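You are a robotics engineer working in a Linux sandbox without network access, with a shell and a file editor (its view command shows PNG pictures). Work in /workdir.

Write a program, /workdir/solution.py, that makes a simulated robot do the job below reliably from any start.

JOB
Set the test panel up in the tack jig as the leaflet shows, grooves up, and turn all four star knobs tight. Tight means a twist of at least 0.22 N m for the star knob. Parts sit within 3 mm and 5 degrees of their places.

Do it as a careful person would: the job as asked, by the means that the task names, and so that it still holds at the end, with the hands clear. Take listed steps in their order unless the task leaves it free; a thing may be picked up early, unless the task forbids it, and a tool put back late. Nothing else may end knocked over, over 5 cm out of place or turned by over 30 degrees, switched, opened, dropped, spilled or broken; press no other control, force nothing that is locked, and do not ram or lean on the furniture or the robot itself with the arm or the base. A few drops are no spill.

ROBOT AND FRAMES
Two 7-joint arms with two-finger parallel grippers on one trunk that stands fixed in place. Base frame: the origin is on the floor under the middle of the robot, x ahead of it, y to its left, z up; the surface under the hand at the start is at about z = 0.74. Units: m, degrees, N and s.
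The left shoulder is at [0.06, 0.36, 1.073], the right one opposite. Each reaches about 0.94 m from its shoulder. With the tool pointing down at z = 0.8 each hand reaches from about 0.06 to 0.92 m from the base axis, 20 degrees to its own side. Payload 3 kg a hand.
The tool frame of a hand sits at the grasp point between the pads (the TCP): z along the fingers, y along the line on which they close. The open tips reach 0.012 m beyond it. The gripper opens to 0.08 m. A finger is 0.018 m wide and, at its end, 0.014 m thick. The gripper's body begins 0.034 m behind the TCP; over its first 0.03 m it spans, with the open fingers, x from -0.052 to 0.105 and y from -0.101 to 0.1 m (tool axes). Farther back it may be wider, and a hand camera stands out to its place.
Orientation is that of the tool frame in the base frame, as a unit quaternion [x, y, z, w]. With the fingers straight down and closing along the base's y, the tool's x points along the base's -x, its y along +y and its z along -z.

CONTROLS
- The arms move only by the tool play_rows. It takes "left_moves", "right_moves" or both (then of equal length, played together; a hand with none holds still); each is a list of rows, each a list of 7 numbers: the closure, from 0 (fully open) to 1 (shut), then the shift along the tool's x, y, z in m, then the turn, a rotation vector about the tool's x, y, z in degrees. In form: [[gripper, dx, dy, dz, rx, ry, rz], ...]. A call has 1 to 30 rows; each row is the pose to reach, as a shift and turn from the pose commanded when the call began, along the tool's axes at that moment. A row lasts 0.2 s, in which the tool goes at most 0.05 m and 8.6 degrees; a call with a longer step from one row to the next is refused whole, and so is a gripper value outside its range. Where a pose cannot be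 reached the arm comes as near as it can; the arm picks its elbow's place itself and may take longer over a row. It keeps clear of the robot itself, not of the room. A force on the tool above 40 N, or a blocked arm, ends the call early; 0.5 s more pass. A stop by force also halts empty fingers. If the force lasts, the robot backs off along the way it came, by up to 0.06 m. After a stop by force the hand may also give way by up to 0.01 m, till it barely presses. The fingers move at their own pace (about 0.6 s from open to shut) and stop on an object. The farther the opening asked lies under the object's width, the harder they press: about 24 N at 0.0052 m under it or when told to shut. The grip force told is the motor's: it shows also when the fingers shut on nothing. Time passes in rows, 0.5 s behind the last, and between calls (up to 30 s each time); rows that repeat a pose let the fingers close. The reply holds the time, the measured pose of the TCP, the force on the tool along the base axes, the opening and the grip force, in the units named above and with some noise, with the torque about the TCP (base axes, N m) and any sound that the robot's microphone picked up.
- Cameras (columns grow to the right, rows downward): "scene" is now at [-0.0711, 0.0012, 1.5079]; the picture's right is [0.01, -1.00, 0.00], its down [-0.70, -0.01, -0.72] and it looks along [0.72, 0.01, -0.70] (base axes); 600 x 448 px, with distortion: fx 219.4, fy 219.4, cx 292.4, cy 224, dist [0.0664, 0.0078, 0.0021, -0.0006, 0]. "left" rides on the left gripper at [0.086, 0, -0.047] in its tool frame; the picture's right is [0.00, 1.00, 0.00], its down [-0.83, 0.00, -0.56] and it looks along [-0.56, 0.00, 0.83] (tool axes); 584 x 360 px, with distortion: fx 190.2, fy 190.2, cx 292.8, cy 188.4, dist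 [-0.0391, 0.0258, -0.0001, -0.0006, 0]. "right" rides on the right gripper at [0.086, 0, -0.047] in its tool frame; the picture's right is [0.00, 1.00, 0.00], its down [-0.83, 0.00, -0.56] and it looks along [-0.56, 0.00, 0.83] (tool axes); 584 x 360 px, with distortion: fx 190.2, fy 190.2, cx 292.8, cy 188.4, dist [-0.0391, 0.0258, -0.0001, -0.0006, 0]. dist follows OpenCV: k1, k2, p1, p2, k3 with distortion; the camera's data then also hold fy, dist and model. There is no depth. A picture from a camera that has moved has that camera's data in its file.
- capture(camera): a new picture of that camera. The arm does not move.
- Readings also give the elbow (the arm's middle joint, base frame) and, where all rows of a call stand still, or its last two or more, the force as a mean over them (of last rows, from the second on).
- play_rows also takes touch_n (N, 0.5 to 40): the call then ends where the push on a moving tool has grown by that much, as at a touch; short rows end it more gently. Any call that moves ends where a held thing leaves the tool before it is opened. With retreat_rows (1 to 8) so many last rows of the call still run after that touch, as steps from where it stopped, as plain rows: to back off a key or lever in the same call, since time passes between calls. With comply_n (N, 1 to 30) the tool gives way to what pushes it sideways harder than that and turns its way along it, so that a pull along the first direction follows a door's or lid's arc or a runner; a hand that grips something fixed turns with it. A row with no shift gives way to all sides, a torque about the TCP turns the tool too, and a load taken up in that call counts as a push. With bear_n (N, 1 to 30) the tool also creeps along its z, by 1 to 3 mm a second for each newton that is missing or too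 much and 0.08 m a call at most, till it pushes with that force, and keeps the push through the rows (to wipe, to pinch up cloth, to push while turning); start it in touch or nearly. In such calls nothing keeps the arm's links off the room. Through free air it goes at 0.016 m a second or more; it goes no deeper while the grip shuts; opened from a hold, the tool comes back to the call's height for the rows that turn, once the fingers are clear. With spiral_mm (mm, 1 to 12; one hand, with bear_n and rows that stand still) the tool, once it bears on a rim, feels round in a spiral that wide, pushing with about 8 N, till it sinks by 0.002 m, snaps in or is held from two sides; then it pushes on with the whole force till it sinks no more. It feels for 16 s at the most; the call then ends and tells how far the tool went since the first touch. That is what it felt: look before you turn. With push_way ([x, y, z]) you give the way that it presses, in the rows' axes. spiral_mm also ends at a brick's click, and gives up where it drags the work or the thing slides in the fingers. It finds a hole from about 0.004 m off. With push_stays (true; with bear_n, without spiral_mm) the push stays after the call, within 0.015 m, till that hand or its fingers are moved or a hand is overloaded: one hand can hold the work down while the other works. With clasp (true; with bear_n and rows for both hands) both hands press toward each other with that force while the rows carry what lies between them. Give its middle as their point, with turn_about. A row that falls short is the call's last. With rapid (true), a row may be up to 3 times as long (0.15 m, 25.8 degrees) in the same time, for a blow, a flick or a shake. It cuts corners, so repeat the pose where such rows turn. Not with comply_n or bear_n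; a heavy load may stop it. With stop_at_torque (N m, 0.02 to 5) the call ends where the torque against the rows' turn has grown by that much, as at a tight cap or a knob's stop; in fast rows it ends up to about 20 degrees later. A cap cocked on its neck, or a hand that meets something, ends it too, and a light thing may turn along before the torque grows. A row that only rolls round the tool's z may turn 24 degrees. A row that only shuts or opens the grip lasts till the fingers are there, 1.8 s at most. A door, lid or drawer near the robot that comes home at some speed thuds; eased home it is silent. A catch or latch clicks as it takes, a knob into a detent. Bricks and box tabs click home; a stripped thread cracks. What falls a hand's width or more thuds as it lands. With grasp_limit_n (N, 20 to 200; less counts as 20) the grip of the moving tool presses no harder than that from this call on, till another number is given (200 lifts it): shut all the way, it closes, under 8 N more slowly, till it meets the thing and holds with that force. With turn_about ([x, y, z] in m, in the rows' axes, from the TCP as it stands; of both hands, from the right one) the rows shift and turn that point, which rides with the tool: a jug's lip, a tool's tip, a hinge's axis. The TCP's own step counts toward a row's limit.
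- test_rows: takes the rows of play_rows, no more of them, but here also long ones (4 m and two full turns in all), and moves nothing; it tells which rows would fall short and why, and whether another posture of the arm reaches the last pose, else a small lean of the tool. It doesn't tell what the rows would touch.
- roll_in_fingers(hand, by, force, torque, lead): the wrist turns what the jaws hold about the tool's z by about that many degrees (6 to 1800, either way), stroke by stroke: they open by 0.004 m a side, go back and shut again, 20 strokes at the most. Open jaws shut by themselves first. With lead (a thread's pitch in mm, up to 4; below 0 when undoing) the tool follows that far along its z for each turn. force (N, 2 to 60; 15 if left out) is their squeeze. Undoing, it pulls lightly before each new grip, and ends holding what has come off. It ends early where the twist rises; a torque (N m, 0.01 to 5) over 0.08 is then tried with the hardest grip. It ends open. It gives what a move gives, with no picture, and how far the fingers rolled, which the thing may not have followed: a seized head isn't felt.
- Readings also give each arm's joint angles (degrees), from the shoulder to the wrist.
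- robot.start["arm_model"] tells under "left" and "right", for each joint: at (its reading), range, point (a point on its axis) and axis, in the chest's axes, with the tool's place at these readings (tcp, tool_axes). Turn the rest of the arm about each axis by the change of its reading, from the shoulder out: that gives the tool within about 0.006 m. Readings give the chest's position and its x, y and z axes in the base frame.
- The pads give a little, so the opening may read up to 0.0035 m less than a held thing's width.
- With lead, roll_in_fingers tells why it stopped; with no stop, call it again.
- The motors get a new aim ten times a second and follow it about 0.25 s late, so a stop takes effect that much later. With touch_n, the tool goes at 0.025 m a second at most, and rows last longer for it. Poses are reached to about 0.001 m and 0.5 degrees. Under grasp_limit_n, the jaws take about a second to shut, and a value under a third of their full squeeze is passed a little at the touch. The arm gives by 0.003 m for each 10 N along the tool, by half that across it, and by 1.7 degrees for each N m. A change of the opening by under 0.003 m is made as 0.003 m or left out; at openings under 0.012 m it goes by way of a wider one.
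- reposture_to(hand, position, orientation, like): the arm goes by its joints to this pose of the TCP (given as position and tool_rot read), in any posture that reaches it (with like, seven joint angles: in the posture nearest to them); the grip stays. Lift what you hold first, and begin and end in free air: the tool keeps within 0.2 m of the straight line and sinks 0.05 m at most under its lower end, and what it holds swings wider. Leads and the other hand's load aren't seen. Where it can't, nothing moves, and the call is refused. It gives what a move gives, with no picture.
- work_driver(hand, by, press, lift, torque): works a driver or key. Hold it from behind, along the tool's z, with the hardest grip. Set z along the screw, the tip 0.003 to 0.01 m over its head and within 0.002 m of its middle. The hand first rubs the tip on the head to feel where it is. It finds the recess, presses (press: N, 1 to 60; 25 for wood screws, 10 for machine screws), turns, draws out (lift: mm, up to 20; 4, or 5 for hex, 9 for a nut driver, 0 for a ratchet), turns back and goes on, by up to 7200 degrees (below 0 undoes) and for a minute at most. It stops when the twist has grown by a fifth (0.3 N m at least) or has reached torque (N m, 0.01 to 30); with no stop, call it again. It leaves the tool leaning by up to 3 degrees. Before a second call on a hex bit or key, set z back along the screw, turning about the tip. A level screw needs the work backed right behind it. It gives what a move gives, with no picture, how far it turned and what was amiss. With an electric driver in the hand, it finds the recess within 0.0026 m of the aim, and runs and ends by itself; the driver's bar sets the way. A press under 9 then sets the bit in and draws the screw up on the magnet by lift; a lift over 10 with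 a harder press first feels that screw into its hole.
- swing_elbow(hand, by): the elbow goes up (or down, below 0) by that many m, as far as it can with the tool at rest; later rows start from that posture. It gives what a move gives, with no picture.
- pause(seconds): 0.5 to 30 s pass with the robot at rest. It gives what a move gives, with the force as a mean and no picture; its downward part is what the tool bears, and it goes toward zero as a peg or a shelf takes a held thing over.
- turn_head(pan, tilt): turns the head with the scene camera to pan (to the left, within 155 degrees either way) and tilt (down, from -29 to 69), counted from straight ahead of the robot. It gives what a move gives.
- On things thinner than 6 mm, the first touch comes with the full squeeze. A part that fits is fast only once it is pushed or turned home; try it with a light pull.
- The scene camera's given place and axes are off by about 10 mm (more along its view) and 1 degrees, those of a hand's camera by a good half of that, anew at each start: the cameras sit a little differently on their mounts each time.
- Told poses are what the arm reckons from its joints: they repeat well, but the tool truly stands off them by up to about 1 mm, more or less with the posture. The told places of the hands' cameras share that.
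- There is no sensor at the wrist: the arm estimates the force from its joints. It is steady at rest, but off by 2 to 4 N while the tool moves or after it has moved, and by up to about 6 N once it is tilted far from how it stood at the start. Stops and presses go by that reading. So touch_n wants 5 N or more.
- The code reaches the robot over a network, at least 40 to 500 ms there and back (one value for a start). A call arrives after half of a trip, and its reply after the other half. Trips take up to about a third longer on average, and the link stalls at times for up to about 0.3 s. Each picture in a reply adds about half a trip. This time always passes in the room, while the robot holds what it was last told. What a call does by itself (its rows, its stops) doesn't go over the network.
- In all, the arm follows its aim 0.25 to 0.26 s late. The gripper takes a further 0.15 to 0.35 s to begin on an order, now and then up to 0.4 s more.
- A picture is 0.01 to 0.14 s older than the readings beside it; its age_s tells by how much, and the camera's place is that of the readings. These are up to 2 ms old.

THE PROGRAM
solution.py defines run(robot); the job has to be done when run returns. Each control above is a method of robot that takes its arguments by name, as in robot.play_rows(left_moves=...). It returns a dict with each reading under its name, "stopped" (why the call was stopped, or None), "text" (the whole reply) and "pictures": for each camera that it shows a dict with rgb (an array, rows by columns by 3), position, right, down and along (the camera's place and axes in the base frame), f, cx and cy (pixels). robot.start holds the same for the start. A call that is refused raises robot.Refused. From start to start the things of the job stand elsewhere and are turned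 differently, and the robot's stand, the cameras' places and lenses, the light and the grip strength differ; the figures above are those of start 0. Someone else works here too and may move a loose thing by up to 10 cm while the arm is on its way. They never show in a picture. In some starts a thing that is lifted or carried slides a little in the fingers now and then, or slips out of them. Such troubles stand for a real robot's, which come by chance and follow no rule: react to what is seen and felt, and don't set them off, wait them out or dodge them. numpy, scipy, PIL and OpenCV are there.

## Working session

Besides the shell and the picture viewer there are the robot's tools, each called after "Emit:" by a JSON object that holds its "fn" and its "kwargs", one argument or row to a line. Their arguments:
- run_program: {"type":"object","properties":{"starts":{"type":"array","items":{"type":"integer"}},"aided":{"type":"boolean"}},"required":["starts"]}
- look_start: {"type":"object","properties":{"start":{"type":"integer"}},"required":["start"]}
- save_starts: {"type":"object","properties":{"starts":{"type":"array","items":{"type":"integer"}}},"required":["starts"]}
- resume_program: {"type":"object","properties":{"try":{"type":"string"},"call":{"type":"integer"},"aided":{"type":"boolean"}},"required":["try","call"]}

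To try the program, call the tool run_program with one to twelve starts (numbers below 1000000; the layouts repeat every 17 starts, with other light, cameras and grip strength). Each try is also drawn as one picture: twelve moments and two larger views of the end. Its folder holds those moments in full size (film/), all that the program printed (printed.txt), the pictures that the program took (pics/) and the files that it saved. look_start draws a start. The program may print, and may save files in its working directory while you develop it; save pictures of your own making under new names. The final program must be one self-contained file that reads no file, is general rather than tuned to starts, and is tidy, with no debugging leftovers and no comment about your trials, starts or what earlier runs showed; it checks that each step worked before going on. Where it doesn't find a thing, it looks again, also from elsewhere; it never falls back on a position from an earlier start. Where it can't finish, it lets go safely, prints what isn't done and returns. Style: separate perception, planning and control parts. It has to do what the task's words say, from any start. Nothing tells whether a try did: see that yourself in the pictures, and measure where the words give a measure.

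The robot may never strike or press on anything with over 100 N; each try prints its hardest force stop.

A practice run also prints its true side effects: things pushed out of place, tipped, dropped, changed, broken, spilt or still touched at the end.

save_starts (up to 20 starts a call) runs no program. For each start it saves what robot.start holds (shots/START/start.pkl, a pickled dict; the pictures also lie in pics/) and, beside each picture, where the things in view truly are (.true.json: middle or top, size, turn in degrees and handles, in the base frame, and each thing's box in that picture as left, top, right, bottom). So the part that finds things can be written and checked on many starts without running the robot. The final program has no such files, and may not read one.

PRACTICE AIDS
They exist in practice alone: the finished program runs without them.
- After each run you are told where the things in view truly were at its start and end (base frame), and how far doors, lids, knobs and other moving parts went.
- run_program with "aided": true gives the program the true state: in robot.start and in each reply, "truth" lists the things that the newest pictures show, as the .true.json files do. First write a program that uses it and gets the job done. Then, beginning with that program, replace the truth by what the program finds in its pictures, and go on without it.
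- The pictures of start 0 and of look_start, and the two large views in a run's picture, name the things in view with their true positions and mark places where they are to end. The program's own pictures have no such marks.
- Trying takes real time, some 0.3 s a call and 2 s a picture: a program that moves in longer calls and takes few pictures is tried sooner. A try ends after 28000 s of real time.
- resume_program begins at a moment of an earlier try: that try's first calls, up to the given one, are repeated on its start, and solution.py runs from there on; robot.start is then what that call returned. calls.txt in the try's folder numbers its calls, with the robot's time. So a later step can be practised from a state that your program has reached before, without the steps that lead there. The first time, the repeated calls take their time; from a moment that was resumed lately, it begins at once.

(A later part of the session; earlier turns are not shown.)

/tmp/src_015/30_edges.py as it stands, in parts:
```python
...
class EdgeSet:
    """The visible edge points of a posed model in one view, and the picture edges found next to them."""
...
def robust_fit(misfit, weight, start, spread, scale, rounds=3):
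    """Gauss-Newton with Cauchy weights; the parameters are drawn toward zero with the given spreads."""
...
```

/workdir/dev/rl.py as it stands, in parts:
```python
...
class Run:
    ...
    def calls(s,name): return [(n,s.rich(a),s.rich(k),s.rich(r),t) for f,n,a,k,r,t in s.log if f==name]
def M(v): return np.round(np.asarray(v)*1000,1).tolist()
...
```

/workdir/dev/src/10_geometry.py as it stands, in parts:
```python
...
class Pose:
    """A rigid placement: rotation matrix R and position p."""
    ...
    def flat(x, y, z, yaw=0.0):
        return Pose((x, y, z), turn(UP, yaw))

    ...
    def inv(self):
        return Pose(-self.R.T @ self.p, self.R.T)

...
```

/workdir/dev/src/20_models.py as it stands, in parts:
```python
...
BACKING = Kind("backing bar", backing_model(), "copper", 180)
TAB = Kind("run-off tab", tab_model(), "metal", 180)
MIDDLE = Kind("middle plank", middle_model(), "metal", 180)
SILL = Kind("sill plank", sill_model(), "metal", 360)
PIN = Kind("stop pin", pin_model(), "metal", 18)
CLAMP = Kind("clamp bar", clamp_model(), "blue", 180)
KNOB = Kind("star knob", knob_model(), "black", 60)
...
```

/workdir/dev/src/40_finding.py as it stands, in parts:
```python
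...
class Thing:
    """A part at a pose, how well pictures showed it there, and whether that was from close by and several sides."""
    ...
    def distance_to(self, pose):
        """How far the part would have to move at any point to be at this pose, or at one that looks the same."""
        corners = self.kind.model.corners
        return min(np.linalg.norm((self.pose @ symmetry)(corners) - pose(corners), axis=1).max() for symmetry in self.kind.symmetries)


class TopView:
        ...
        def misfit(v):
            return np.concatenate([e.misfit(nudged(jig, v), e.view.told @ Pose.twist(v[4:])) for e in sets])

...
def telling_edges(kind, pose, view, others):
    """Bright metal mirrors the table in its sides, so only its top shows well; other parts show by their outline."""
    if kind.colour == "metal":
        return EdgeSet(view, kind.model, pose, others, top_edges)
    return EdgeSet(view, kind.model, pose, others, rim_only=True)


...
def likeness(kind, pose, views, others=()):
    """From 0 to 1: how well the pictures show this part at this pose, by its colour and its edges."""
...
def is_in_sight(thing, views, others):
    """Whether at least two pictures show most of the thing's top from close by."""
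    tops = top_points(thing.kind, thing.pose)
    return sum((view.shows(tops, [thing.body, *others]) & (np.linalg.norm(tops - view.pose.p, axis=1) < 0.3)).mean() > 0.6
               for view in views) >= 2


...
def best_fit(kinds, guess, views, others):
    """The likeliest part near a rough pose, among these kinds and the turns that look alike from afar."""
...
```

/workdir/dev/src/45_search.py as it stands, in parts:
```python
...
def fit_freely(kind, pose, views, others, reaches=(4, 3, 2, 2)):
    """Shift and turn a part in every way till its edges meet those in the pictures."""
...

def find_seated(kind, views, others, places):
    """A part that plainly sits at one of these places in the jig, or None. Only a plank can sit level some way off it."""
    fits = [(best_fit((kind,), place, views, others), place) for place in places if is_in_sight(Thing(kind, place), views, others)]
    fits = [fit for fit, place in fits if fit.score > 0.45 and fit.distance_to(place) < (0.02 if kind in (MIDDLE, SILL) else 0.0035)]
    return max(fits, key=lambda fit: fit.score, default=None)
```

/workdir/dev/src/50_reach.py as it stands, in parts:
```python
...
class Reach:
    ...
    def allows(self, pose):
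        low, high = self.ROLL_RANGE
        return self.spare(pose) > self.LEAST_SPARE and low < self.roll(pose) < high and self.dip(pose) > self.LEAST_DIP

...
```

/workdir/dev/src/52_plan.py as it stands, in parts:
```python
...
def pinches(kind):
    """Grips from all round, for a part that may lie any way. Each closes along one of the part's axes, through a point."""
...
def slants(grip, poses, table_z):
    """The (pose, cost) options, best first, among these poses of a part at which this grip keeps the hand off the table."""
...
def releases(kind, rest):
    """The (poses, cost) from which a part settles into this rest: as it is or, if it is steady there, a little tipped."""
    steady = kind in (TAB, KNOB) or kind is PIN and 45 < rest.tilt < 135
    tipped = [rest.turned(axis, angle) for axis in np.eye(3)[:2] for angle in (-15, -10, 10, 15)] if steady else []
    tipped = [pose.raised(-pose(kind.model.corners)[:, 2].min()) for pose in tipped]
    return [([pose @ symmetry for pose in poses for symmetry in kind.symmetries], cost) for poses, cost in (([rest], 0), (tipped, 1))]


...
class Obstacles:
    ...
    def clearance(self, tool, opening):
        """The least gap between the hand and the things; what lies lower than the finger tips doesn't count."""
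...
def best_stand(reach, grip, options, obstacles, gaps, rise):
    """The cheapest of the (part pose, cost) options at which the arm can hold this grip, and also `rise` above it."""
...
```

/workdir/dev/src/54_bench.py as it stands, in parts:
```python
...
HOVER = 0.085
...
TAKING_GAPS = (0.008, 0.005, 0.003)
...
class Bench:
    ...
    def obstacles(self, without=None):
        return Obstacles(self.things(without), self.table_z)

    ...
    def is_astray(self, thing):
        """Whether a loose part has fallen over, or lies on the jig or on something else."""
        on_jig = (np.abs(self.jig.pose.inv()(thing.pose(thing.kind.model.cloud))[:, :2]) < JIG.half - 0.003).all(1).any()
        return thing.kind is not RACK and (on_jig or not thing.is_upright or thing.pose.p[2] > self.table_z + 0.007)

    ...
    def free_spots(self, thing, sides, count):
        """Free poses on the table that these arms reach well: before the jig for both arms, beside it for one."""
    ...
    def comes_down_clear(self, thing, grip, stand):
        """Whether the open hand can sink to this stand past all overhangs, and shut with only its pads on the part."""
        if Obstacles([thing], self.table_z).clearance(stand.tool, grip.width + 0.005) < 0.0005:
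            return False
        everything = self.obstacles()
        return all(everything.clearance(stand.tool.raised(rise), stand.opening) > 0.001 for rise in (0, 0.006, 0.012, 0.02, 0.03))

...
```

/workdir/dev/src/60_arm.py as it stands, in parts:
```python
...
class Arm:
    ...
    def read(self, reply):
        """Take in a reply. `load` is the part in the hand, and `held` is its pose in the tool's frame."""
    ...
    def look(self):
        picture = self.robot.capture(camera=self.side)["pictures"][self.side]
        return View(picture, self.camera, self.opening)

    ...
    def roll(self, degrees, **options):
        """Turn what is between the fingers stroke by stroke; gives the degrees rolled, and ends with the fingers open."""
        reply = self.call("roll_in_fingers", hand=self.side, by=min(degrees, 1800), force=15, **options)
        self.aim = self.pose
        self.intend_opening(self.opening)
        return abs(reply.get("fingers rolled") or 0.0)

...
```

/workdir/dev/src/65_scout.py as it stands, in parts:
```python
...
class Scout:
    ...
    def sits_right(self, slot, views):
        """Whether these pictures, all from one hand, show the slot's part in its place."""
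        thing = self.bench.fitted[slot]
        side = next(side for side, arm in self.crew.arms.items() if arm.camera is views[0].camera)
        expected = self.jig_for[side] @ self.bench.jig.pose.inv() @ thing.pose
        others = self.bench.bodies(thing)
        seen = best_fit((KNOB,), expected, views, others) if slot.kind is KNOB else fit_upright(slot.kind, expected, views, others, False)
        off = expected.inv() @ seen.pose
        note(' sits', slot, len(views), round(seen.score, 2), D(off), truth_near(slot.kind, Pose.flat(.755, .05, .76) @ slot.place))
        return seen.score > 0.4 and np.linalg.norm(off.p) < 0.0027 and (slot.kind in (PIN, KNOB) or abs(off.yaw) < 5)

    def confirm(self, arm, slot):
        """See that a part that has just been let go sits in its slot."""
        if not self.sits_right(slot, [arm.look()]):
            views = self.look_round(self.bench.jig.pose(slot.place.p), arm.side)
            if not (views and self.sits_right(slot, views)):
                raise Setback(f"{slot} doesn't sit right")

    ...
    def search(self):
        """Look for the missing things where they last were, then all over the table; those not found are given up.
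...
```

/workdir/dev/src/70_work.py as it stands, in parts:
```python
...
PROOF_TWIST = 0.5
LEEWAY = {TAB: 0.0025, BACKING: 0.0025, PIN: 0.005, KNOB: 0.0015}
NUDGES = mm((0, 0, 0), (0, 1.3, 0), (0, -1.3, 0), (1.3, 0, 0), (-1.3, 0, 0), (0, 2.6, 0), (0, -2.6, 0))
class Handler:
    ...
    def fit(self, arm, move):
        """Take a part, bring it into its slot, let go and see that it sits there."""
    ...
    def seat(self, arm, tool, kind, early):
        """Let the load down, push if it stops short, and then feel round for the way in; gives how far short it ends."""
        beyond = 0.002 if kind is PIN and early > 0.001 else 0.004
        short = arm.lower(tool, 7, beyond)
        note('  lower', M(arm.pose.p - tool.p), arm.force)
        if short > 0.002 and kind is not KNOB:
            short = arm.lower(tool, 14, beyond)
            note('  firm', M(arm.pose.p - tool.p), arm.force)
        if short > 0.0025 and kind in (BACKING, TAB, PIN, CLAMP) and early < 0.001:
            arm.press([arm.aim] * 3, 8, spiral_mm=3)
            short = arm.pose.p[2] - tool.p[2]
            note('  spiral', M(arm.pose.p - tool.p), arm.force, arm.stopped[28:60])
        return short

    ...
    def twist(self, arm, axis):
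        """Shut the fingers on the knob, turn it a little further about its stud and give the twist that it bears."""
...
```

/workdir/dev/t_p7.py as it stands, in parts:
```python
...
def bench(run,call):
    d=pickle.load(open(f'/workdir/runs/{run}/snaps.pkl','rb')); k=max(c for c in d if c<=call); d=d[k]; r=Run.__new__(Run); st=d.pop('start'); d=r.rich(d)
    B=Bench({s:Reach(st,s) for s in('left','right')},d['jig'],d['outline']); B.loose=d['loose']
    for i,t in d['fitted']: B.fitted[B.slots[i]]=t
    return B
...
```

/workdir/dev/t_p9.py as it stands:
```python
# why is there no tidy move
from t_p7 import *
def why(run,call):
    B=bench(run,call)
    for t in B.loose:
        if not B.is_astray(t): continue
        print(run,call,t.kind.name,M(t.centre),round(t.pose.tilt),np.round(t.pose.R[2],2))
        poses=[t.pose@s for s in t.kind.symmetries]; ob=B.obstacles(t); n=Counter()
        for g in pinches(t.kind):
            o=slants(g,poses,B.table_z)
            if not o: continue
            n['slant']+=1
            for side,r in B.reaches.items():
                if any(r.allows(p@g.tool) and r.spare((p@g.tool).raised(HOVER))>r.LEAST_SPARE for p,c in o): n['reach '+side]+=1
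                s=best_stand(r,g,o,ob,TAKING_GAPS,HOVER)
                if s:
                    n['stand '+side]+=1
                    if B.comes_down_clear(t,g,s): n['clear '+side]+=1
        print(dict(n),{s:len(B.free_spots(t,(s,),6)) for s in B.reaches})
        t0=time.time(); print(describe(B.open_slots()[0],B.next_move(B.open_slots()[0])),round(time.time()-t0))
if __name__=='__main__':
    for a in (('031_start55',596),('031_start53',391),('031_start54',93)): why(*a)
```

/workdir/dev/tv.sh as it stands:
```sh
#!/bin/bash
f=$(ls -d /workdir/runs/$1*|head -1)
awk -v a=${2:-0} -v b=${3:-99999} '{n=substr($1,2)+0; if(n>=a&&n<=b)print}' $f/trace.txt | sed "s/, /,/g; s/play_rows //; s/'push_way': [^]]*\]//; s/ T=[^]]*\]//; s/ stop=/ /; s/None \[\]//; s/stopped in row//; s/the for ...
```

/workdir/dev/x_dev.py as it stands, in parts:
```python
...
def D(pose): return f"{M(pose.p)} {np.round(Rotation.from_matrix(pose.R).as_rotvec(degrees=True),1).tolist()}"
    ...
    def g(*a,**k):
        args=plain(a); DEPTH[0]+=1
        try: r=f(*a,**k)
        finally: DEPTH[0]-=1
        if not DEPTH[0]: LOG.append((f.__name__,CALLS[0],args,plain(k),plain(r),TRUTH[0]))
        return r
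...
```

```bash
cd /workdir/dev; cat src/30_edges.py; cat rl.py; cat t_p2.py | head -40
```

```text
# ======================================================================
# Perception: pictures and edge fitting
# ======================================================================

class HandCamera:
    """A hand's camera: where it is said to sit on the tool, and where it is found to sit."""

    def __init__(self, told):
        self.told = told
        self.error = np.zeros(6)
        self.table_tone = None

    @property
    def mount(self):
        return self.told @ Pose.twist(self.error)


def ramp(values, low, high):
    return np.clip((values - low) / (high - low), 0, 1)


def camera_pose(picture):
    u, _, vt = np.linalg.svd(np.array([picture["right"], picture["down"], picture["along"]], float).T)
    return Pose(picture["position"], u @ vt)


class View:
    """One picture with its camera; hand pictures also know the tool's pose and opening."""

    def __init__(self, picture, camera=None, opening=0.08):
        self.lens = Lens(picture)
        self.told = camera_pose(picture)
        self.camera = camera
        self.opening = opening
        self.rgb = np.asarray(picture["rgb"])[..., :3]
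        self.smooth = cv2.GaussianBlur(self.rgb.astype(np.float32), (0, 0), 0.6)
        self.tool = self.told @ camera.told.inv() if camera else None
        self.blockers = [(gripper_model(round(opening, 3), False), self.tool)] if camera else []

    @property
    def pose(self):
        return self.told @ Pose.twist(self.camera.error) if self.camera else self.told

    def project(self, points, pose=None):
        pose = pose or self.pose
        return self.lens.project((points - pose.p) @ pose.R)

    def ground(self, pixels, z):
        """The points at height z that these pixels show."""
        pose = self.pose
        ways = self.lens.rays(pixels) @ pose.R.T
        return pose.p + ways * ((z - pose.p[2]) / np.minimum(ways[:, 2:], -1e-3))

    def frames(self, points, margin=3):
        """Which points fall inside the picture."""
        pose = self.pose
        q = (points - pose.p) @ pose.R
        uv = self.lens.project(q)
        h, w = self.rgb.shape[:2]
        return ((q[..., 2] > 0.02) & (uv[..., 0] > margin) & (uv[..., 0] < w - 1 - margin)
                & (uv[..., 1] > margin) & (uv[..., 1] < h - 1 - margin))

    def shows(self, points, others=(), grow=0.002):
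        """Which points are in the picture and behind neither the gripper nor the other (model, pose) pairs."""
        seen = self.frames(points)
        eye = self.pose.p
        for (model, pose), margin in [(b, grow) for b in self.blockers] + [(o, 0.0) for o in others]:
            index = np.flatnonzero(seen)
            seen[index[model.hides(pose, eye, points[index], margin)]] = False
        return seen

    @cached_property
    def tone(self):
        """Per pixel: log(red / green), log(blue / green) and log(green)."""
        logs = np.log(cv2.GaussianBlur(self.rgb.astype(np.float32), (0, 0), 0.9) + 4)
        return np.dstack([logs[..., 0] - logs[..., 1], logs[..., 2] - logs[..., 1], logs[..., 1]])

    @cached_property
    def colours(self):
        """How much each pixel looks like each material, judged against the table top in the same picture."""
        table = self.camera.table_tone
        for _ in range(2):
            like = self.tone[(np.abs(self.tone - table) < (0.06, 0.08, 0.9)).all(-1)]
            if len(like) > 3000:
                table = np.median(like, axis=0)
        red, blue, light = np.moveaxis(self.tone - table.astype(np.float32), -1, 0)
        neutral = ramp(blue, 0.10, 0.24) * ramp(blue, 0.58, 0.44)
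        return {"metal": neutral * ramp(light, -1.4, -0.9),
                "black": np.maximum(neutral * ramp(light, 0.5, 0.0), ramp(light, -0.8, -1.1) * ramp(red, 0.2, 0.1)),
                "dark": neutral * ramp(light, -0.15, -0.40),
                "blue": ramp(blue, 0.40, 0.60),
                "copper": ramp(red, 0.07, 0.20),
                "yellow": ramp(blue, -0.25, -0.55) * ramp(red, 0.25, 0.12),
                "brass": ramp(blue, -0.05, -0.25),
                "table": ramp(np.abs(blue), 0.20, 0.10) * ramp(np.abs(red), 0.14, 0.07) * ramp(light, -1.0, -0.7)}

    @cached_property
    def clear(self):
        """A mask of the pixels that the gripper leaves free."""
        h, w = self.rgb.shape[:2]
        pixels = np.stack(np.meshgrid(np.arange(0, w, 2), np.arange(0, h, 2)), -1)
        free = self.shows(self.pose(unit(self.lens.rays(pixels)) * 0.3), grow=0.001).reshape(pixels.shape[:2])
        return cv2.resize(cv2.erode(free.astype(np.float32), np.ones((3, 3)), borderValue=0), (w, h))

    def sample(self, pixels, image=None):
        image = self.smooth if image is None else image
        shape = pixels.shape[:-1]
        flat = pixels.reshape(-1, 2).astype(np.float32)
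        padded = np.zeros((-(-len(flat) // 256) * 256 + 256, 2), np.float32)
        padded[:len(flat)] = flat
        values = cv2.remap(image, padded.reshape(-1, 256, 2), None, cv2.INTER_LINEAR, borderMode=cv2.BORDER_REPLICATE)
        return values.reshape(-1, *image.shape[2:])[:len(flat)].reshape(*shape, *image.shape[2:])


class EdgeSet:
    """The visible edge points of a posed model in one view, and the picture edges found next to them."""

    STEP = 0.5

    def __init__(self, view, model, pose, others=(), choose=None, rim_only=False):
        self.view, self.model = view, model
        points = pose(model.points)
        to_eye = unit(view.pose.p - points)
        facing_upper = ((model.upper @ pose.R.T) * to_eye).sum(1)
        facing_lower = ((model.lower @ pose.R.T) * to_eye).sum(1)
        outline = facing_upper * facing_lower < 0
        usable = outline | (model.sharp & (np.maximum(facing_upper, facing_lower) > 0))
        if choose is not None:
            usable &= choose(model, facing_upper, facing_lower)
        index = np.flatnonzero(usable)
        index = index[view.shows(points[index], [(model, pose), *others])]
        pixels = view.project(points[index])
        along = view.project(points[index] + 0.001 * model.tangents[index] @ pose.R.T) - pixels
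        long_enough = np.linalg.norm(along, axis=1) > 0.15
        self.index, self.pixels, self.along = index[long_enough], pixels[long_enough], unit(along[long_enough])
        self.local = model.points[self.index]
        self.normal = self.along[:, ::-1] * (1, -1)
        front = np.where((facing_upper > 0)[:, None], model.upper, model.lower)[self.index]
        back = np.where((facing_upper > 0)[:, None], model.lower, model.upper)[self.index]
        outward = unit(back - front * (back * front).sum(1, keepdims=True)) @ pose.R.T
        away = view.project(points[self.index] + 0.001 * outward) - self.pixels
        self.normal *= np.where((away * self.normal).sum(1) < 0, -1, 1)[:, None]
        if rim_only and len(self.index):
            beside = view.pose(unit(view.lens.rays(self.pixels + 2 * self.normal)) * 2.0)
            rim = ~model.hides(pose, view.pose.p, beside) | (model.tags[self.index] == "hole")
            self.index, self.pixels, self.along, self.normal, self.local = (
                values[rim] for values in (self.index, self.pixels, self.along, self.normal, self.local))

    def profiles(self, reach, image=None):
        """Picture values across each edge point, from inside the face outward."""
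        offsets = np.arange(-reach - 1, reach + 1.01, self.STEP)
        spots = (self.pixels[:, None, None] + offsets[None, :, None, None] * self.normal[:, None, None]
                 + np.array([-1.0, 0.0, 1.0])[None, None, :, None] * self.along[:, None, None])
        return offsets, self.view.sample(spots, image).mean(2)

    def search(self, reach, polarity=None, floor=3.0):
        """Find the edge near each point. Polarity is +1 for a face brighter than its outside, -1 for darker."""
        offsets, values = self.profiles(reach)
        change = values[:, 2:] - values[:, :-2]
        grey = change.mean(2)
        strength = np.sqrt(grey ** 2 + 4 * ((change - grey[..., None]) ** 2).mean(2))
        if polarity is not None:
            sign = polarity[self.index][:, None]
            strength = np.where(sign == 0, strength, np.maximum(-sign * grey, 0))
        return self._take_peaks(offsets[1:-1], strength, reach, floor)

    def search_colour(self, reach, colour):
        """Find, near each point, where this colour ends."""
        offsets, values = self.profiles(reach + 1, self.view.colours[colour])
        return self._take_peaks(offsets[3:-3], np.maximum(values[:, :-6] - values[:, 6:], 0), reach, 0.15)

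    def _take_peaks(self, offsets, strength, reach, floor):
        inner = strength[:, 1:-1]
        peak = (inner >= strength[:, :-2]) & (inner > strength[:, 2:])
        merit = np.where(peak, np.sqrt(inner), 0) * np.exp(-0.5 * (offsets[1:-1] / (0.7 * reach)) ** 2)
        best = merit.argmax(1) + 1
        rows = np.arange(len(best))
        a, b, c = strength[rows, best - 1], strength[rows, best], strength[rows, best + 1]
        fraction = np.clip(0.5 * (a - c) / np.minimum(a - 2 * b + c, -1e-6), -0.5, 0.5)
        self.offset = offsets[best] + fraction * self.STEP
        self.found = self.pixels + self.offset[:, None] * self.normal
        self.weight = np.where(merit.max(1, initial=0) > 0, np.clip((b - floor) / (3 * floor), 0, 1), 0)
        return self

    def misfit(self, pose, camera=None):
        """Pixels from the model's edges at this pose to the edges that were found."""
        return ((self.view.project(pose(self.local), camera) - self.found) * self.normal).sum(1)

    def matched(self, within=1.0):
        return (np.abs(self.offset) < within) & (self.weight > 0.1)


def robust_fit(misfit, weight, start, spread, scale, rounds=3):
    """Gauss-Newton with Cauchy weights; the parameters are drawn toward zero with the given spreads."""
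    x = np.array(start, float)
    for _ in range(rounds):
        r = misfit(x)
        J = np.column_stack([(misfit(x + step) - r) / 1e-5 for step in np.eye(len(x)) * 1e-5])
        w = weight / (1 + (r / scale) ** 2) / max(scale, 1.0) ** 2
        prior = 1 / np.asarray(spread, float) ** 2
        information = J.T @ (J * w[:, None]) + np.diag(prior)
        x -= np.linalg.solve(information, J.T @ (w * r) + prior * x)
    return x, information
from lib import *
KINDS={k.name:k for k in (BACKING,TAB,MIDDLE,SILL,PIN,CLAMP,KNOB,RACK,JIG)}
class Run:
    def __init__(s,name):
        s.dir=glob.glob(f'/workdir/runs/{name}*')[0]; s.log,s.raw=pickle.load(open(s.dir+'/log.pkl','rb')); s.cams={}; s.v={}
    def view(s,i):
        if i not in s.v:
            p,c,o,n=s.raw[i]; cam=None
            if c:
                key=tuple(c[1])
                if key not in s.cams: s.cams[key]=HandCamera(Pose(c[0][1],c[0][2])); s.cams[key].error=c[1]; s.cams[key].table_tone=c[2]
                cam=s.cams[key]
            s.v[i]=View(p,cam,o); s.v[i].call=n
        return s.v[i]
    def at(s,call): return s.view([i for i,r in enumerate(s.raw) if r[3]<=call][-1])
    def rich(s,x):
        if isinstance(x,tuple):
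            if x[0]=='Pose': return Pose(x[1],x[2])
            if x[0]=='Kind': return KINDS[x[1]]
            if x[0]=='Model': return KINDS[x[1]].model
            if x[0]=='Thing': return Thing(KINDS[x[1]],s.rich(x[2]),*x[3:])
            if x[0]=='View': return s.view(x[1])
        if isinstance(x,list): return [s.rich(y) for y in x]
        if isinstance(x,dict): return {k:s.rich(v) for k,v in x.items()}
        return x
    def calls(s,name): return [(n,s.rich(a),s.rich(k),s.rich(r),t) for f,n,a,k,r,t in s.log if f==name]
def M(v): return np.round(np.asarray(v)*1000,1).tolist()
def D(pose): return f"{M(pose.p)} {np.round(Rotation.from_matrix(pose.R).as_rotvec(degrees=True),1).tolist()}"
def around(view,pts,m=25):
    u=view.project(pts); h,w=view.rgb.shape[:2]
    return (*np.clip(u.min(0)-m,0,(w,h)),*np.clip(u.max(0)+m,0,(w,h)))
# planner dry run on an old snapshot
from rl import *
import time,sys
def oldbench(name):
    d=pickle.load(open(f'/workdir/runs/{name}/s0.pkl','rb')); r=Run.__new__(Run); st=d.pop('start'); d=r.rich(d)
    B=Bench({s:Reach(st,s) for s in('left','right')},d['jig'],d['outline']); B.loose=d['loose']; return B
def lean_of(T): return round(np.degrees(np.arcsin(np.clip(T.R[2,0],-1,1))))
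def describe(slot,m):
    if m is None: return f'NO MOVE {slot}'
    if isinstance(m,Drag): return f'DRAG {m.thing.kind.name} {M(m.thing.pose.p)} {M(m.shifts[-1])} lean {lean_of(m.press.tool)}'
    if m.slot: return f'FIT {slot} {m.side} {m.cost:.1f} lean {lean_of(m.grip.tool)}'
    return f'MOVE {m.thing.kind.name} {m.side} {m.cost:.1f} {M(m.thing.centre)} tilt {m.take.part.tilt:.0f}>{m.leave.part.tilt:.0f} lean {lean_of(m.take.tool)}>{lean_of(m.leave.tool)} w {M(m.grip.width)} to {M(m.leave.part.p)}'
def step(B,show=True):
    slot=B.open_slots()[0]; t=time.time(); m=B.next_move(slot)
    if show or m is None: print(describe(slot,m),f'{time.time()-t:.1f}s')
    if m is None: return None
    if isinstance(m,Drag): m.thing.pose=m.thing.pose.shifted(m.shifts[-1])
    elif m.slot: B.forget(m.thing); m.thing.pose=B.jig.pose@slot.place; B.fitted[slot]=m.thing
    else: m.thing.pose=m.leave.part
    return m
if __name__=='__main__':
    B=oldbench(sys.argv[1])
    while B.open_slots() and step(B): pass
```

```bash
cd /workdir/dev; cat > t_free.py <<'EOF'
from rl import *
import sys
def rise(kind,pose,views,others,top):
    x, middle = np.zeros(6), Pose(kind.middle)
    def moved(v): return pose @ middle @ Pose.twist(v) @ middle.inv()
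    for reach in (6,4,3,2,2):
        sets=[(telling_edges(kind,moved(x),v,others) if top else EdgeSet(v,kind.model,moved(x),others)).search(reach) for v in views]
        x,_=robust_fit(lambda v: np.concatenate([e.misfit(moved(v)) for e in sets]),np.concatenate([e.weight for e in sets]),x,[0.004]*3+[0.05]*3,max(reach/4,.5),2)
    return moved(x)
for name in sys.argv[1:]:
    r=Run(name); print('==',name)
    for n,a,k,res,t in r.calls('fit_upright'):
        if len(a)<5 or len(a[2])<2: continue
        kind,exp,views,others=a[:4]
        if kind is PIN: continue
        others=[tuple(o) for o in others]
        out=[]
        for top in (0,1):
            f=rise(kind,exp,views,others,top); c=kind.model.corners; c=c[c[:,2]>kind.height*.5]
            dz=(f(c)-exp(c))[:,2]; out.append(f'dz {dz.min()*1e3:.1f}..{dz.max()*1e3:.1f} xy {np.abs((f(c)-exp(c))[:,:2]).max()*1e3:.1f} l {likeness(kind,f,views,others):.2f}')
        tr=[x for x in t or [] if x['name']==kind.name]; tr=min(tr,key=lambda x:np.linalg.norm(np.array(x['centre'])-exp(kind.middle)),default=None)
        print(n,kind.name[:7],M(exp.p[:2]),len(views),f'{res.score:.2f}',*out,sep=' | ',end=' '); print(tr and (round((tr['centre'][2]-exp(kind.middle)[2])*1e3,1),tr['tilt']))
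EOF
timeout 550 python t_free.py 031_start56 030_start48 | cut -c1-150 | head -70
```

```text
== 031_start56
351 | sill pl | [801.0, 49.3] | 4 | 0.25 | dz 0.0..7.6 xy 3.7 l 0.36 | dz 0.0..7.7 xy 3.8 l 0.36 (np.float64(3.5), 8)
376 | run-off | [775.6, 145.3] | 4 | 0.74 | dz -0.3..0.4 xy 1.2 l 0.75 | dz -0.4..0.4 xy 1.3 l 0.75 (np.float64(-0.0), 0)
376 | run-off | [731.6, 145.4] | 4 | 0.70 | dz -0.4..0.3 xy 0.4 l 0.71 | dz -0.7..0.3 xy 0.6 l 0.72 (np.float64(-0.0), 0)
376 | run-off | [775.4, -46.7] | 4 | 0.60 | dz -0.2..-0.0 xy 0.3 l 0.59 | dz 0.0..0.2 xy 0.2 l 0.60 (np.float64(-0.0), 0)
376 | run-off | [731.4, -46.6] | 4 | 0.65 | dz -0.3..0.5 xy 1.1 l 0.65 | dz -0.2..1.1 xy 0.9 l 0.65 (np.float64(-0.0), 0)
376 | middle  | [753.5, 49.4] | 4 | 0.33 | dz 1.0..5.6 xy 2.1 l 0.72 | dz 1.0..5.6 xy 2.1 l 0.72 (np.float64(3.5), 6)
376 | sill pl | [706.0, 49.4] | 4 | 0.71 | dz 0.2..0.6 xy 1.2 l 0.72 | dz 0.2..0.6 xy 1.1 l 0.72 (np.float64(0.5), 0)
466 | run-off | [775.6, 145.3] | 4 | 0.72 | dz 0.2..0.7 xy 0.7 l 0.72 | dz -0.2..0.8 xy 0.7 l 0.74 (np.float64(-0.0), 0)
466 | run-off | [731.6, 145.4] | 4 | 0.79 | dz -0.2..0.7 xy 0.4 l 0.80 | dz -0.5..0.9 xy 0.4 l 0.81 (np.float64(-0.0), 0)
466 | run-off | [775.4, -46.7] | 4 | 0.71 | dz 0.3..0.5 xy 0.5 l 0.72 | dz 0.3..0.5 xy 0.4 l 0.73 (np.float64(-0.0), 0)
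466 | run-off | [731.4, -46.6] | 4 | 0.71 | dz 0.6..0.8 xy 0.8 l 0.75 | dz 0.5..0.8 xy 0.8 l 0.75 (np.float64(-0.0), 0)
466 | sill pl | [706.0, 49.4] | 4 | 0.36 | dz 0.4..3.1 xy 1.3 l 0.67 | dz 0.0..3.3 xy 1.4 l 0.68 (np.float64(0.5), 0)
490 | run-off | [775.6, 145.3] | 4 | 0.73 | dz 0.2..0.8 xy 0.6 l 0.74 | dz 0.1..0.7 xy 0.6 l 0.75 (np.float64(-0.0), 0)
490 | run-off | [731.6, 145.4] | 4 | 0.75 | dz 0.1..0.9 xy 0.4 l 0.79 | dz -0.3..1.1 xy 0.4 l 0.79 (np.float64(-0.0), 0)
490 | run-off | [775.4, -46.7] | 4 | 0.70 | dz 0.5..1.1 xy 0.5 l 0.74 | dz 0.3..1.1 xy 0.5 l 0.75 (np.float64(-0.0), 0)
490 | run-off | [731.4, -46.6] | 4 | 0.70 | dz 0.7..1.4 xy 0.7 l 0.79 | dz 0.7..1.4 xy 0.7 l 0.79 (np.float64(-0.0), 0)
490 | sill pl | [706.0, 49.4] | 4 | 0.38 | dz 1.6..3.5 xy 1.4 l 0.67 | dz 1.2..3.7 xy 1.5 l 0.67 (np.float64(0.5), 0)
522 | backing | [780.5, 49.3] | 4 | 0.00 | dz -0.9..1.9 xy 4.4 l 0.00 | dz -0.9..2.2 xy 4.4 l 0.00 (np.float64(3.0), 2)
522 | run-off | [775.6, 145.3] | 4 | 0.71 | dz 0.1..0.9 xy 0.9 l 0.71 | dz -0.1..0.8 xy 0.8 l 0.72 (np.float64(-0.0), 0)
522 | run-off | [731.6, 145.4] | 4 | 0.74 | dz -0.1..0.9 xy 0.3 l 0.75 | dz -0.4..1.1 xy 0.4 l 0.75 (np.float64(-0.0), 0)
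522 | run-off | [775.4, -46.7] | 4 | 0.69 | dz 0.4..0.6 xy 0.4 l 0.71 | dz 0.4..0.7 xy 0.4 l 0.72 (np.float64(-0.0), 0)
522 | run-off | [731.4, -46.6] | 4 | 0.71 | dz 0.6..1.0 xy 0.8 l 0.75 | dz 0.6..1.0 xy 0.8 l 0.76 (np.float64(-0.0), 0)
656 | run-off | [775.6, 145.3] | 4 | 0.62 | dz 0.1..0.4 xy 0.9 l 0.62 | dz -0.1..0.3 xy 1.2 l 0.63 (np.float64(-0.0), 0)
656 | run-off | [731.6, 145.4] | 4 | 0.72 | dz -0.3..0.5 xy 0.5 l 0.73 | dz -0.3..0.5 xy 0.5 l 0.73 (np.float64(-0.0), 0)
656 | run-off | [775.4, -46.7] | 4 | 0.67 | dz 0.0..0.2 xy 0.3 l 0.67 | dz -0.0..0.4 xy 0.2 l 0.67 (np.float64(-0.0), 0)
656 | run-off | [731.4, -46.6] | 4 | 0.71 | dz -0.3..0.6 xy 0.8 l 0.71 | dz -0.1..0.3 xy 0.8 l 0.72 (np.float64(-0.0), 0)
673 | run-off | [775.6, 145.3] | 4 | 0.64 | dz -0.2..0.1 xy 1.0 l 0.63 | dz -0.4..0.1 xy 1.1 l 0.64 (np.float64(-0.0), 0)
673 | run-off | [731.6, 145.4] | 4 | 0.71 | dz -0.6..0.2 xy 0.3 l 0.71 | dz -0.5..0.1 xy 0.3 l 0.71 (np.float64(-0.0), 0)
673 | run-off | [775.4, -46.7] | 4 | 0.68 | dz -0.4..-0.1 xy 0.4 l 0.69 | dz -0.5..-0.0 xy 0.4 l 0.69 (np.float64(-0.0), 0)
673 | run-off | [731.4, -46.6] | 4 | 0.75 | dz -0.5..0.4 xy 0.9 l 0.73 | dz -0.4..0.2 xy 0.9 l 0.75 (np.float64(-0.0), 0)
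692 | run-off | [775.6, 145.3] | 4 | 0.64 | dz 0.1..0.6 xy 1.0 l 0.65 | dz 0.1..0.5 xy 0.8 l 0.65 (np.float64(-0.0), 0)
692 | run-off | [731.6, 145.4] | 4 | 0.71 | dz 0.2..0.5 xy 0.1 l 0.71 | dz 0.1..0.6 xy 0.2 l 0.72 (np.float64(-0.0), 0)
692 | run-off | [775.4, -46.7] | 4 | 0.65 | dz 0.1..0.5 xy 0.2 l 0.66 | dz 0.0..0.6 xy 0.2 l 0.66 (np.float64(-0.0), 0)
692 | run-off | [731.4, -46.6] | 4 | 0.71 | dz -0.5..1.3 xy 0.9 l 0.70 | dz 0.0..0.7 xy 0.9 l 0.73 (np.float64(-0.0), 0)
708 | run-off | [775.6, 145.3] | 4 | 0.63 | dz 0.1..0.3 xy 0.7 l 0.63 | dz 0.0..0.5 xy 0.8 l 0.64 (np.float64(-0.0), 0)
708 | run-off | [731.6, 145.4] | 4 | 0.68 | dz -0.1..0.5 xy 0.4 l 0.67 | dz -0.3..0.5 xy 0.4 l 0.67 (np.float64(-0.0), 0)
708 | run-off | [775.4, -46.7] | 4 | 0.68 | dz -0.1..0.1 xy 0.3 l 0.67 | dz -0.2..0.4 xy 0.2 l 0.68 (np.float64(-0.0), 0)
708 | run-off | [731.4, -46.6] | 4 | 0.73 | dz -0.7..0.8 xy 0.9 l 0.69 | dz -0.2..0.2 xy 0.7 l 0.73 (np.float64(-0.0), 0)
726 | run-off | [775.6, 145.3] | 4 | 0.64 | dz 0.1..0.4 xy 0.9 l 0.64 | dz -0.1..0.3 xy 0.9 l 0.65 (np.float64(-0.0), 0)
726 | run-off | [731.6, 145.4] | 4 | 0.70 | dz 0.1..0.5 xy 0.3 l 0.70 | dz 0.0..0.5 xy 0.4 l 0.70 (np.float64(-0.0), 0)
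726 | run-off | [775.4, -46.7] | 4 | 0.67 | dz -0.1..0.2 xy 0.3 l 0.67 | dz -0.2..0.4 xy 0.2 l 0.67 (np.float64(-0.0), 0)
726 | run-off | [731.4, -46.6] | 4 | 0.72 | dz -0.5..1.0 xy 0.8 l 0.70 | dz -0.0..0.4 xy 0.7 l 0.72 (np.float64(-0.0), 0)
745 | run-off | [775.6, 145.3] | 4 | 0.63 | dz -0.3..0.7 xy 0.8 l 0.64 | dz -0.2..0.4 xy 0.8 l 0.64 (np.float64(-0.0), 0)
745 | run-off | [731.6, 145.4] | 4 | 0.71 | dz 0.0..0.2 xy 0.5 l 0.70 | dz 0.0..0.1 xy 0.5 l 0.71 (np.float64(-0.0), 0)
745 | run-off | [775.4, -46.7] | 4 | 0.69 | dz -0.4..0.2 xy 0.2 l 0.69 | dz -0.2..0.3 xy 0.2 l 0.70 (np.float64(-0.0), 0)
745 | run-off | [731.4, -46.6] | 4 | 0.74 | dz -0.5..0.7 xy 0.8 l 0.73 | dz -0.3..0.3 xy 0.7 l 0.74 (np.float64(-0.0), 0)
763 | run-off | [775.6, 145.3] | 4 | 0.64 | dz -0.4..0.9 xy 1.0 l 0.64 | dz -0.3..0.2 xy 1.1 l 0.65 (np.float64(-0.0), 0)
763 | run-off | [731.6, 145.4] | 4 | 0.68 | dz -0.3..0.2 xy 0.5 l 0.68 | dz -0.4..0.2 xy 0.5 l 0.68 (np.float64(-0.0), 0)
763 | run-off | [775.4, -46.7] | 4 | 0.69 | dz -0.3..-0.0 xy 0.4 l 0.69 | dz -0.3..0.2 xy 0.4 l 0.69 (np.float64(-0.0), 0)
763 | run-off | [731.4, -46.6] | 4 | 0.75 | dz -0.5..0.3 xy 0.8 l 0.74 | dz -0.4..0.1 xy 0.8 l 0.75 (np.float64(-0.0), 0)
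779 | run-off | [775.6, 145.3] | 4 | 0.64 | dz -0.3..0.8 xy 1.1 l 0.64 | dz -0.3..0.4 xy 1.0 l 0.65 (np.float64(-0.0), 0)
779 | run-off | [731.6, 145.4] | 4 | 0.70 | dz -0.1..0.5 xy 0.7 l 0.69 | dz -0.2..0.1 xy 0.7 l 0.69 (np.float64(-0.0), 0)
779 | run-off | [775.4, -46.7] | 4 | 0.69 | dz -0.4..0.2 xy 0.3 l 0.68 | dz -0.2..0.3 xy 0.3 l 0.69 (np.float64(-0.0), 0)
779 | run-off | [731.4, -46.6] | 4 | 0.77 | dz -0.4..0.5 xy 1.0 l 0.76 | dz -0.3..0.3 xy 0.9 l 0.77 (np.float64(-0.0), 0)
797 | run-off | [775.6, 145.3] | 4 | 0.63 | dz -0.1..0.5 xy 0.8 l 0.62 | dz -0.2..0.6 xy 0.8 l 0.64 (np.float64(-0.0), 0)
797 | run-off | [731.6, 145.4] | 4 | 0.70 | dz 0.3..0.8 xy 0.2 l 0.70 | dz 0.2..0.6 xy 0.4 l 0.70 (np.float64(-0.0), 0)
797 | run-off | [775.4, -46.7] | 4 | 0.68 | dz -0.7..0.2 xy 0.4 l 0.67 | dz -0.3..0.2 xy 0.3 l 0.68 (np.float64(-0.0), 0)
797 | run-off | [731.4, -46.6] | 4 | 0.74 | dz -0.6..0.8 xy 0.8 l 0.72 | dz -0.2..0.2 xy 0.7 l 0.74 (np.float64(-0.0), 0)
813 | run-off | [775.6, 145.3] | 4 | 0.64 | dz -0.2..0.7 xy 1.0 l 0.64 | dz -0.3..0.7 xy 0.8 l 0.65 (np.float64(-0.0), 0)
813 | run-off | [731.6, 145.4] | 4 | 0.70 | dz -0.4..0.9 xy 0.8 l 0.71 | dz -0.2..0.1 xy 0.8 l 0.71 (np.float64(-0.0), 0)
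813 | run-off | [775.4, -46.7] | 4 | 0.69 | dz -0.3..0.3 xy 0.3 l 0.68 | dz -0.1..0.3 xy 0.3 l 0.69 (np.float64(-0.0), 0)
813 | run-off | [731.4, -46.6] | 4 | 0.75 | dz -0.3..0.7 xy 0.9 l 0.75 | dz -0.2..0.5 xy 0.8 l 0.76 (np.float64(-0.0), 0)
830 | run-off | [775.6, 145.3] | 4 | 0.64 | dz -0.3..0.9 xy 0.9 l 0.65 | dz -0.3..0.8 xy 0.8 l 0.66 (np.float64(-0.0), 0)
830 | run-off | [731.6, 145.4] | 4 | 0.69 | dz -0.1..0.6 xy 0.6 l 0.68 | dz -0.1..0.0 xy 0.6 l 0.69 (np.float64(-0.0), 0)
830 | run-off | [775.4, -46.7] | 4 | 0.66 | dz -0.0..0.2 xy 0.3 l 0.67 | dz -0.1..0.4 xy 0.3 l 0.67 (np.float64(-0.0), 0)
830 | run-off | [731.4, -46.6] | 4 | 0.76 | dz -0.3..0.6 xy 0.9 l 0.76 | dz -0.2..0.4 xy 0.8 l 0.77 (np.float64(-0.0), 0)
849 | run-off | [775.6, 145.3] | 4 | 0.59 | dz 0.2..0.9 xy 0.5 l 0.61 | dz -0.0..0.9 xy 0.7 l 0.61 (np.float64(-0.0), 0)
849 | run-off | [731.6, 145.4] | 4 | 0.66 | dz 0.4..0.5 xy 0.5 l 0.66 | dz 0.2..0.5 xy 0.7 l 0.67 (np.float64(-0.0), 0)
849 | run-off | [775.4, -46.7] | 4 | 0.67 | dz -0.4..0.7 xy 0.3 l 0.66 | dz 0.2..0.6 xy 0.3 l 0.68 (np.float64(-0.0), 0)
```

```bash
cd /workdir/dev; cat > t_free.py <<'EOF'
from rl import *
import sys,collections
st=collections.defaultdict(list)
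for name in sys.argv[1:]:
    r=Run(name)
    for n,a,k,res,t in r.calls('fit_upright'):
        if len(a)<5 or len(a[2])<2: continue
        kind,exp,views,others=a[:4]
        if not kind.is_long: continue
        others=[tuple(o) for o in others]
        f=fit_freely(kind,exp,views,others,(6,4,3,2,2)); c=kind.model.corners
        dz=(f(c)-exp(c))[:,2].max()*1e3
        tr=[x for x in t or [] if x['name']==kind.name]; tr=min(tr,key=lambda x:np.linalg.norm(np.array(x['centre'])-exp(kind.middle)),default=None)
        st[kind.name].append(round(dz,1))
        if dz>1.6: print(name,n,kind.name[:7],M(exp.p[:2]),len(views),f'{res.score:.2f} dz {dz:.1f} l {likeness(kind,f,views,others):.2f}',tr and (M(np.array(tr['centre'])-exp(kind.middle)),tr['tilt']))
for k,v in st.items(): print(k,len(v),np.percentile(v,[0,25,50,75,90,100]))
EOF
(timeout 570 python t_free.py 030_start47 030_start48 030_start49 030_start50 030_start51 030_start52 > /tmp/a.txt &  timeout 570 python t_free.py 031_start53 031_start54 031_start55 024_start46 022_start40 > /tmp/b.txt; wait); cut -c1-150 /tmp/a.txt /tmp/b.txt | head -50
```

```text
030_start47 619 middle  [754.6, 49.6] 4 0.77 dz 2.7 l 0.81 ([-0.6, 0.4, -0.2], 0)
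030_start47 629 middle  [754.5, 49.2] 4 0.66 dz 2.4 l 0.73 ([-0.5, 0.8, -1.2], 0)
030_start49 608 middle  [755.5, 51.0] 4 0.73 dz 2.0 l 0.76 ([-0.5, -0.0, -0.9], 0)
030_start49 618 middle  [755.6, 50.4] 4 0.63 dz 2.3 l 0.65 ([-0.6, 0.6, 0.1], 0)
030_start51 597 middle  [754.2, 50.1] 4 0.73 dz 1.7 l 0.76 ([0.8, -1.1, 0.9], 0)
030_start52 458 middle  [755.0, 49.9] 4 0.66 dz 2.0 l 0.71 ([0.0, 0.1, 1.2], 0)
middle plank 14 [0.8  1.3  1.6  2.   2.37 2.7 ]
clamp bar 26 [0.2   0.525 0.7   0.8   1.    1.4  ]
backing bar 2 [0.5   0.525 0.55  0.575 0.59  0.6  ]
031_start53 391 middle  [754.5, 50.3] 4 0.66 dz 1.8 l 0.68 ([-0.5, -1.3, -0.2], 0)
024_start46 599 middle  [754.3, 49.9] 4 0.85 dz 2.0 l 0.90 ([0.7, -0.9, 1.5], 0)
022_start40 601 middle  [754.9, 50.4] 4 0.73 dz 2.1 l 0.80 ([-0.9, 0.6, 1.5], 0)
022_start40 611 middle  [755.2, 50.1] 4 0.64 dz 2.2 l 0.67 ([-1.2, 0.9, 1.0], 0)
backing bar 8 [-0.1    0.2    0.45   0.725  0.8    0.8  ]
middle plank 12 [0.4   0.825 1.25  1.85  2.09  2.2  ]
sill plank 12 [0.3   0.575 0.75  1.    1.09  1.3  ]
clamp bar 10 [-0.3    0.2    0.5    0.675  1.1    1.1  ]
```

```bash
cd /workdir/dev; python - <<'EOF'
import re
p='src/70_work.py'; s=open(p).read()
s=s.replace("if short > 0.002 and kind is not KNOB:","if short > SEATED and kind is not KNOB:").replace("if short > 0.0025 and kind in (BACKING, TAB, PIN, CLAMP) and early < 0.001:","if short > SEATED and kind in (BACKING, TAB, PIN, CLAMP) and early < 0.001:")
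s=s.replace("LEEWAY = {","SEATED = 0.0012\nLEEWAY = {")
open(p,'w').write(s)
p='src/45_search.py'; s=open(p).read()
s=s.replace('''def find_seated(kind, views, others, places):
    """A part that plainly sits at one of these places in the jig, or None. Only a plank can sit level some way off it."""
    fits = [(best_fit((kind,), place, views, others), place) for place in places if is_in_sight(Thing(kind, place), views, others)]
    fits = [fit for fit, place in fits if fit.score > 0.45 and fit.distance_to(place) < (0.02 if kind in (MIDDLE, SILL) else 0.0035)]
    return max(fits, key=lambda fit: fit.score, default=None)''','''def perched(kind, place, views, others):
    """The pose of a backing bar at its place if an end has caught on the low frame there, which takes several views to tell."""
    if kind is not BACKING or len(views) < 2:
        return None
    pose = fit_freely(kind, place, views, others, (6, 4, 3, 2, 2))
    return pose if (pose(kind.model.corners) - place(kind.model.corners))[:, 2].max() > 0.003 else None


def find_seated(kind, views, others, places):
    """A part that plainly sits at or on one of these places in the jig, or None. Only a plank can sit level some way off it."""
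    fits = [(best_fit((kind,), place, views, others), place) for place in places if is_in_sight(Thing(kind, place), views, others)]
    fits = [Thing(kind, perched(kind, place, views, others) or fit.pose, fit.score) for fit, place in fits
            if fit.score > 0.45 and fit.distance_to(place) < (0.02 if kind in (MIDDLE, SILL) else 0.0035)]
    return max(fits, key=lambda fit: fit.score, default=None)''')
open(p,'w').write(s)
p='src/65_scout.py'; s=open(p).read()
s=s.replace('''        return seen.score > 0.4 and np.linalg.norm(off.p) < 0.0027 and (slot.kind in (PIN, KNOB) or abs(off.yaw) < 5)
''','''        return (seen.score > 0.4 and np.linalg.norm(off.p) < 0.0027 and (slot.kind in (PIN, KNOB) or abs(off.yaw) < 5)
                and not perched(slot.kind, expected, views, others))
''')
s=s.replace("        if not self.sits_right(slot, [arm.look()]):\n","        if slot.kind is BACKING or not self.sits_right(slot, [arm.look()]):\n")
open(p,'w').write(s)
EOF
./nv.sh 031_start53 360 395 150; ./tv.sh 031_start53 372 383 200
```

```text
[361] sight 0.68 [0.6,-0.6,0] [0,0,0] true [0.6,0,-0.4] yaw -7.4
[368] slide 9
[368] held [-3.6,0,8.2] [0,0,0] true [5.9,1.2,10.2] yaw 2.3 tilt 8
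[370] lower [-0.2,0.4,-1.3] [ 1.5 3.7 -2.9]
[373] sits the far right stop pin 1 0.12 [-0.2,-1,0] [0,0,0] true [0.5,1,15.5] yaw 0 tilt 11
[381] sits the far right stop pin 4 0.09 [-1.3,-2,0] [0,0,0.1] true [0.5,1,15.5] yaw 0 tilt 11
[382] SETBACK the far right stop pin doesn't sit right
[391] search stop pin [839.3,0.6,769.4] at [839.1,0.7,785.1] 11 0.21 true [0.9,0.3,-0.1] yaw 7.3 tilt 11
[391] sits the near left run-off tab 4 0.73 [-0.2,-1.3,0] [0,0,0.3] true [0,0,-0.5] yaw 0
[391] sits the far right run-off tab 4 0.69 [0.1,-1.1,0] [0,0,-0.1] true [0,0,-0.5] yaw 0
[391] sits the near right run-off tab 4 0.76 [0,-1.2,0] [0,0,0] true [0,0,-0.5] yaw 0
[391] sits the middle plank 4 0.66 [-1.1,-1.5,0] [0,0,0.3] true [-1,-1,0] yaw 0
[391] sits the near sill plank 4 0.7 [0.8,0.9,0] [0,0,0.3] true [-0.5,0,0] yaw 0
[391] sits the far sill plank 4 0.62 [-1.5,-0.2,0] [0,0,0.3] true [-1.5,1,0] yaw 0
[391] sits the far left stop pin 4 0.53 [-1.3,-0.9,0] [0,0,3.9] true [-0.5,0,-1.5] yaw 4
[391] MOVE stop pin right 0.1 [777.4,-342.7,769.4]>0 lean 0>0 w 22 to [676.5,-400,739.9] t=940
[395] sight 0.66 [0.3,0,0] [0,0,-0.5] true [-0.6,0,0.6] yaw 8.3
[372] t=896.9 right n=7 p=[843.2,1.1,879.5] F=[1.4,2.5,-2.5] open=0.0267 grip=0.0 j=[15,69,24,47,-41,49,-138] 
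[374] t=900.2 right n=11 p=[833.5,-1.7,894.3] F=[2.0,2.4,-2.1] open=0.08 grip=0.1 j=[8,66,33,53,-38,49,-166] 
[376] t=905.2 right n=21 p=[774.1,-29.6,894.5] F=[2.3,2.1,0.8] open=0.08 grip=0.0 j=[12,61,24,53,-22,70,-82] 
[378] t=910.0 right n=20 p=[805.6,-14.7,894.7] F=[2.1,2.0,-2.2] open=0.08 grip=0.1 j=[19,60,10,54,-10,57,4] 
[380] t=914.1 right n=17 p=[774.3,-29.1,894.4] F=[1.7,2.7,-0.3] open=0.08 grip=0.0 j=[25,58,0,54,0,68,70] 
[382] t=916.0 right n=5 p=[774.3,-29.1,935.1] F=[1.0,1.7,-0.5] open=0.08 grip=0.1 j=[25,56,-1,52,0,72,70] 
[383] t=920.6 right n=20 p=[639.9,-540.5,929.2] F=[2.3,2.7,-1.5] open=0.08 grip=0.1 j=[-16,20,-1,114,1,46,-18] 
```

```bash
cd /workdir/dev; cat > t_c1.py <<'EOF'
from t_p9 import *
B=bench('031_start55',596); t=[t for t in B.loose if B.is_astray(t)][0]; print(D(t.pose),t.kind.name)
poses=[t.pose@s for s in t.kind.symmetries]
takes={g:o for g in pinches(t.kind) if (o:=slants(g,poses,B.table_z))}
ob=B.obstacles(t)
for rest in t.kind.rests:
    ways=[(g.cost+o[0][1]+l[0][1]+e,g,l[0][0],l[0][1]+e) for ps,e in releases(t.kind,rest) for g,o in takes.items() if (l:=slants(g,ps,0))]
    ways.sort(key=lambda w:w[0]); ok=[]
    for i,w in enumerate(ways):
        s=best_stand(B.reaches['right'],w[1],takes[w[1]],ob,TAKING_GAPS,HOVER)
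        if s and B.comes_down_clear(t,w[1],s): ok.append(i)
    print(round(rest.tilt),len(takes),len(ways),len(ok),ok[:10])
    for i in ok[:2]:
        w=ways[i]; print(D(w[1].tool),D(w[2]))
        for spot in B.free_spots(t,('right',),6)[:3]:
          for yaw in (0,180):
            tool=spot@Pose.flat(0,0,0,yaw)@w[2]@w[1].tool; r=B.reaches['right']; print('  ',M(spot.p),yaw,r.allows(tool),round(r.roll(tool)),M(ob.clearance(tool,.034)))
EOF
python t_c1.py
```

```text
[770.9, -166.0, 753.7] [7.1, -3.1, 29.5] clamp bar
0 382 18 18 [0, 1, 2, 3, 4, 5, 6, 7, 8, 9]
[0.0, -0.0, 14.5] [-127.3, 127.3, 0.0] [0.0, -0.0, 0.0] [0.0, 0.0, 0.0]
   [584.4, -41.2, 739.9] 0 True -59 -6.5
   [584.4, -41.2, 739.9] 180 False 121 -6.5
   [584.4, -11.2, 739.9] 0 True -56 -7.5
   [584.4, -11.2, 739.9] 180 False 124 -7.5
   [584.4, 18.8, 739.9] 0 True -54 -7.5
   [584.4, 18.8, 739.9] 180 False 126 -7.5
[0.0, 0.0, 14.5] [127.3, 127.3, -0.0] [0.0, -0.0, 0.0] [0.0, 0.0, 0.0]
   [584.4, -41.2, 739.9] 0 False 121 -6.5
   [584.4, -41.2, 739.9] 180 True -59 -6.5
   [584.4, -11.2, 739.9] 0 False 124 -7.5
   [584.4, -11.2, 739.9] 180 True -56 -7.5
   [584.4, 18.8, 739.9] 0 False 126 -7.5
   [584.4, 18.8, 739.9] 180 True -54 -7.5
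90 382 0 0 []
180 382 0 0 []
```

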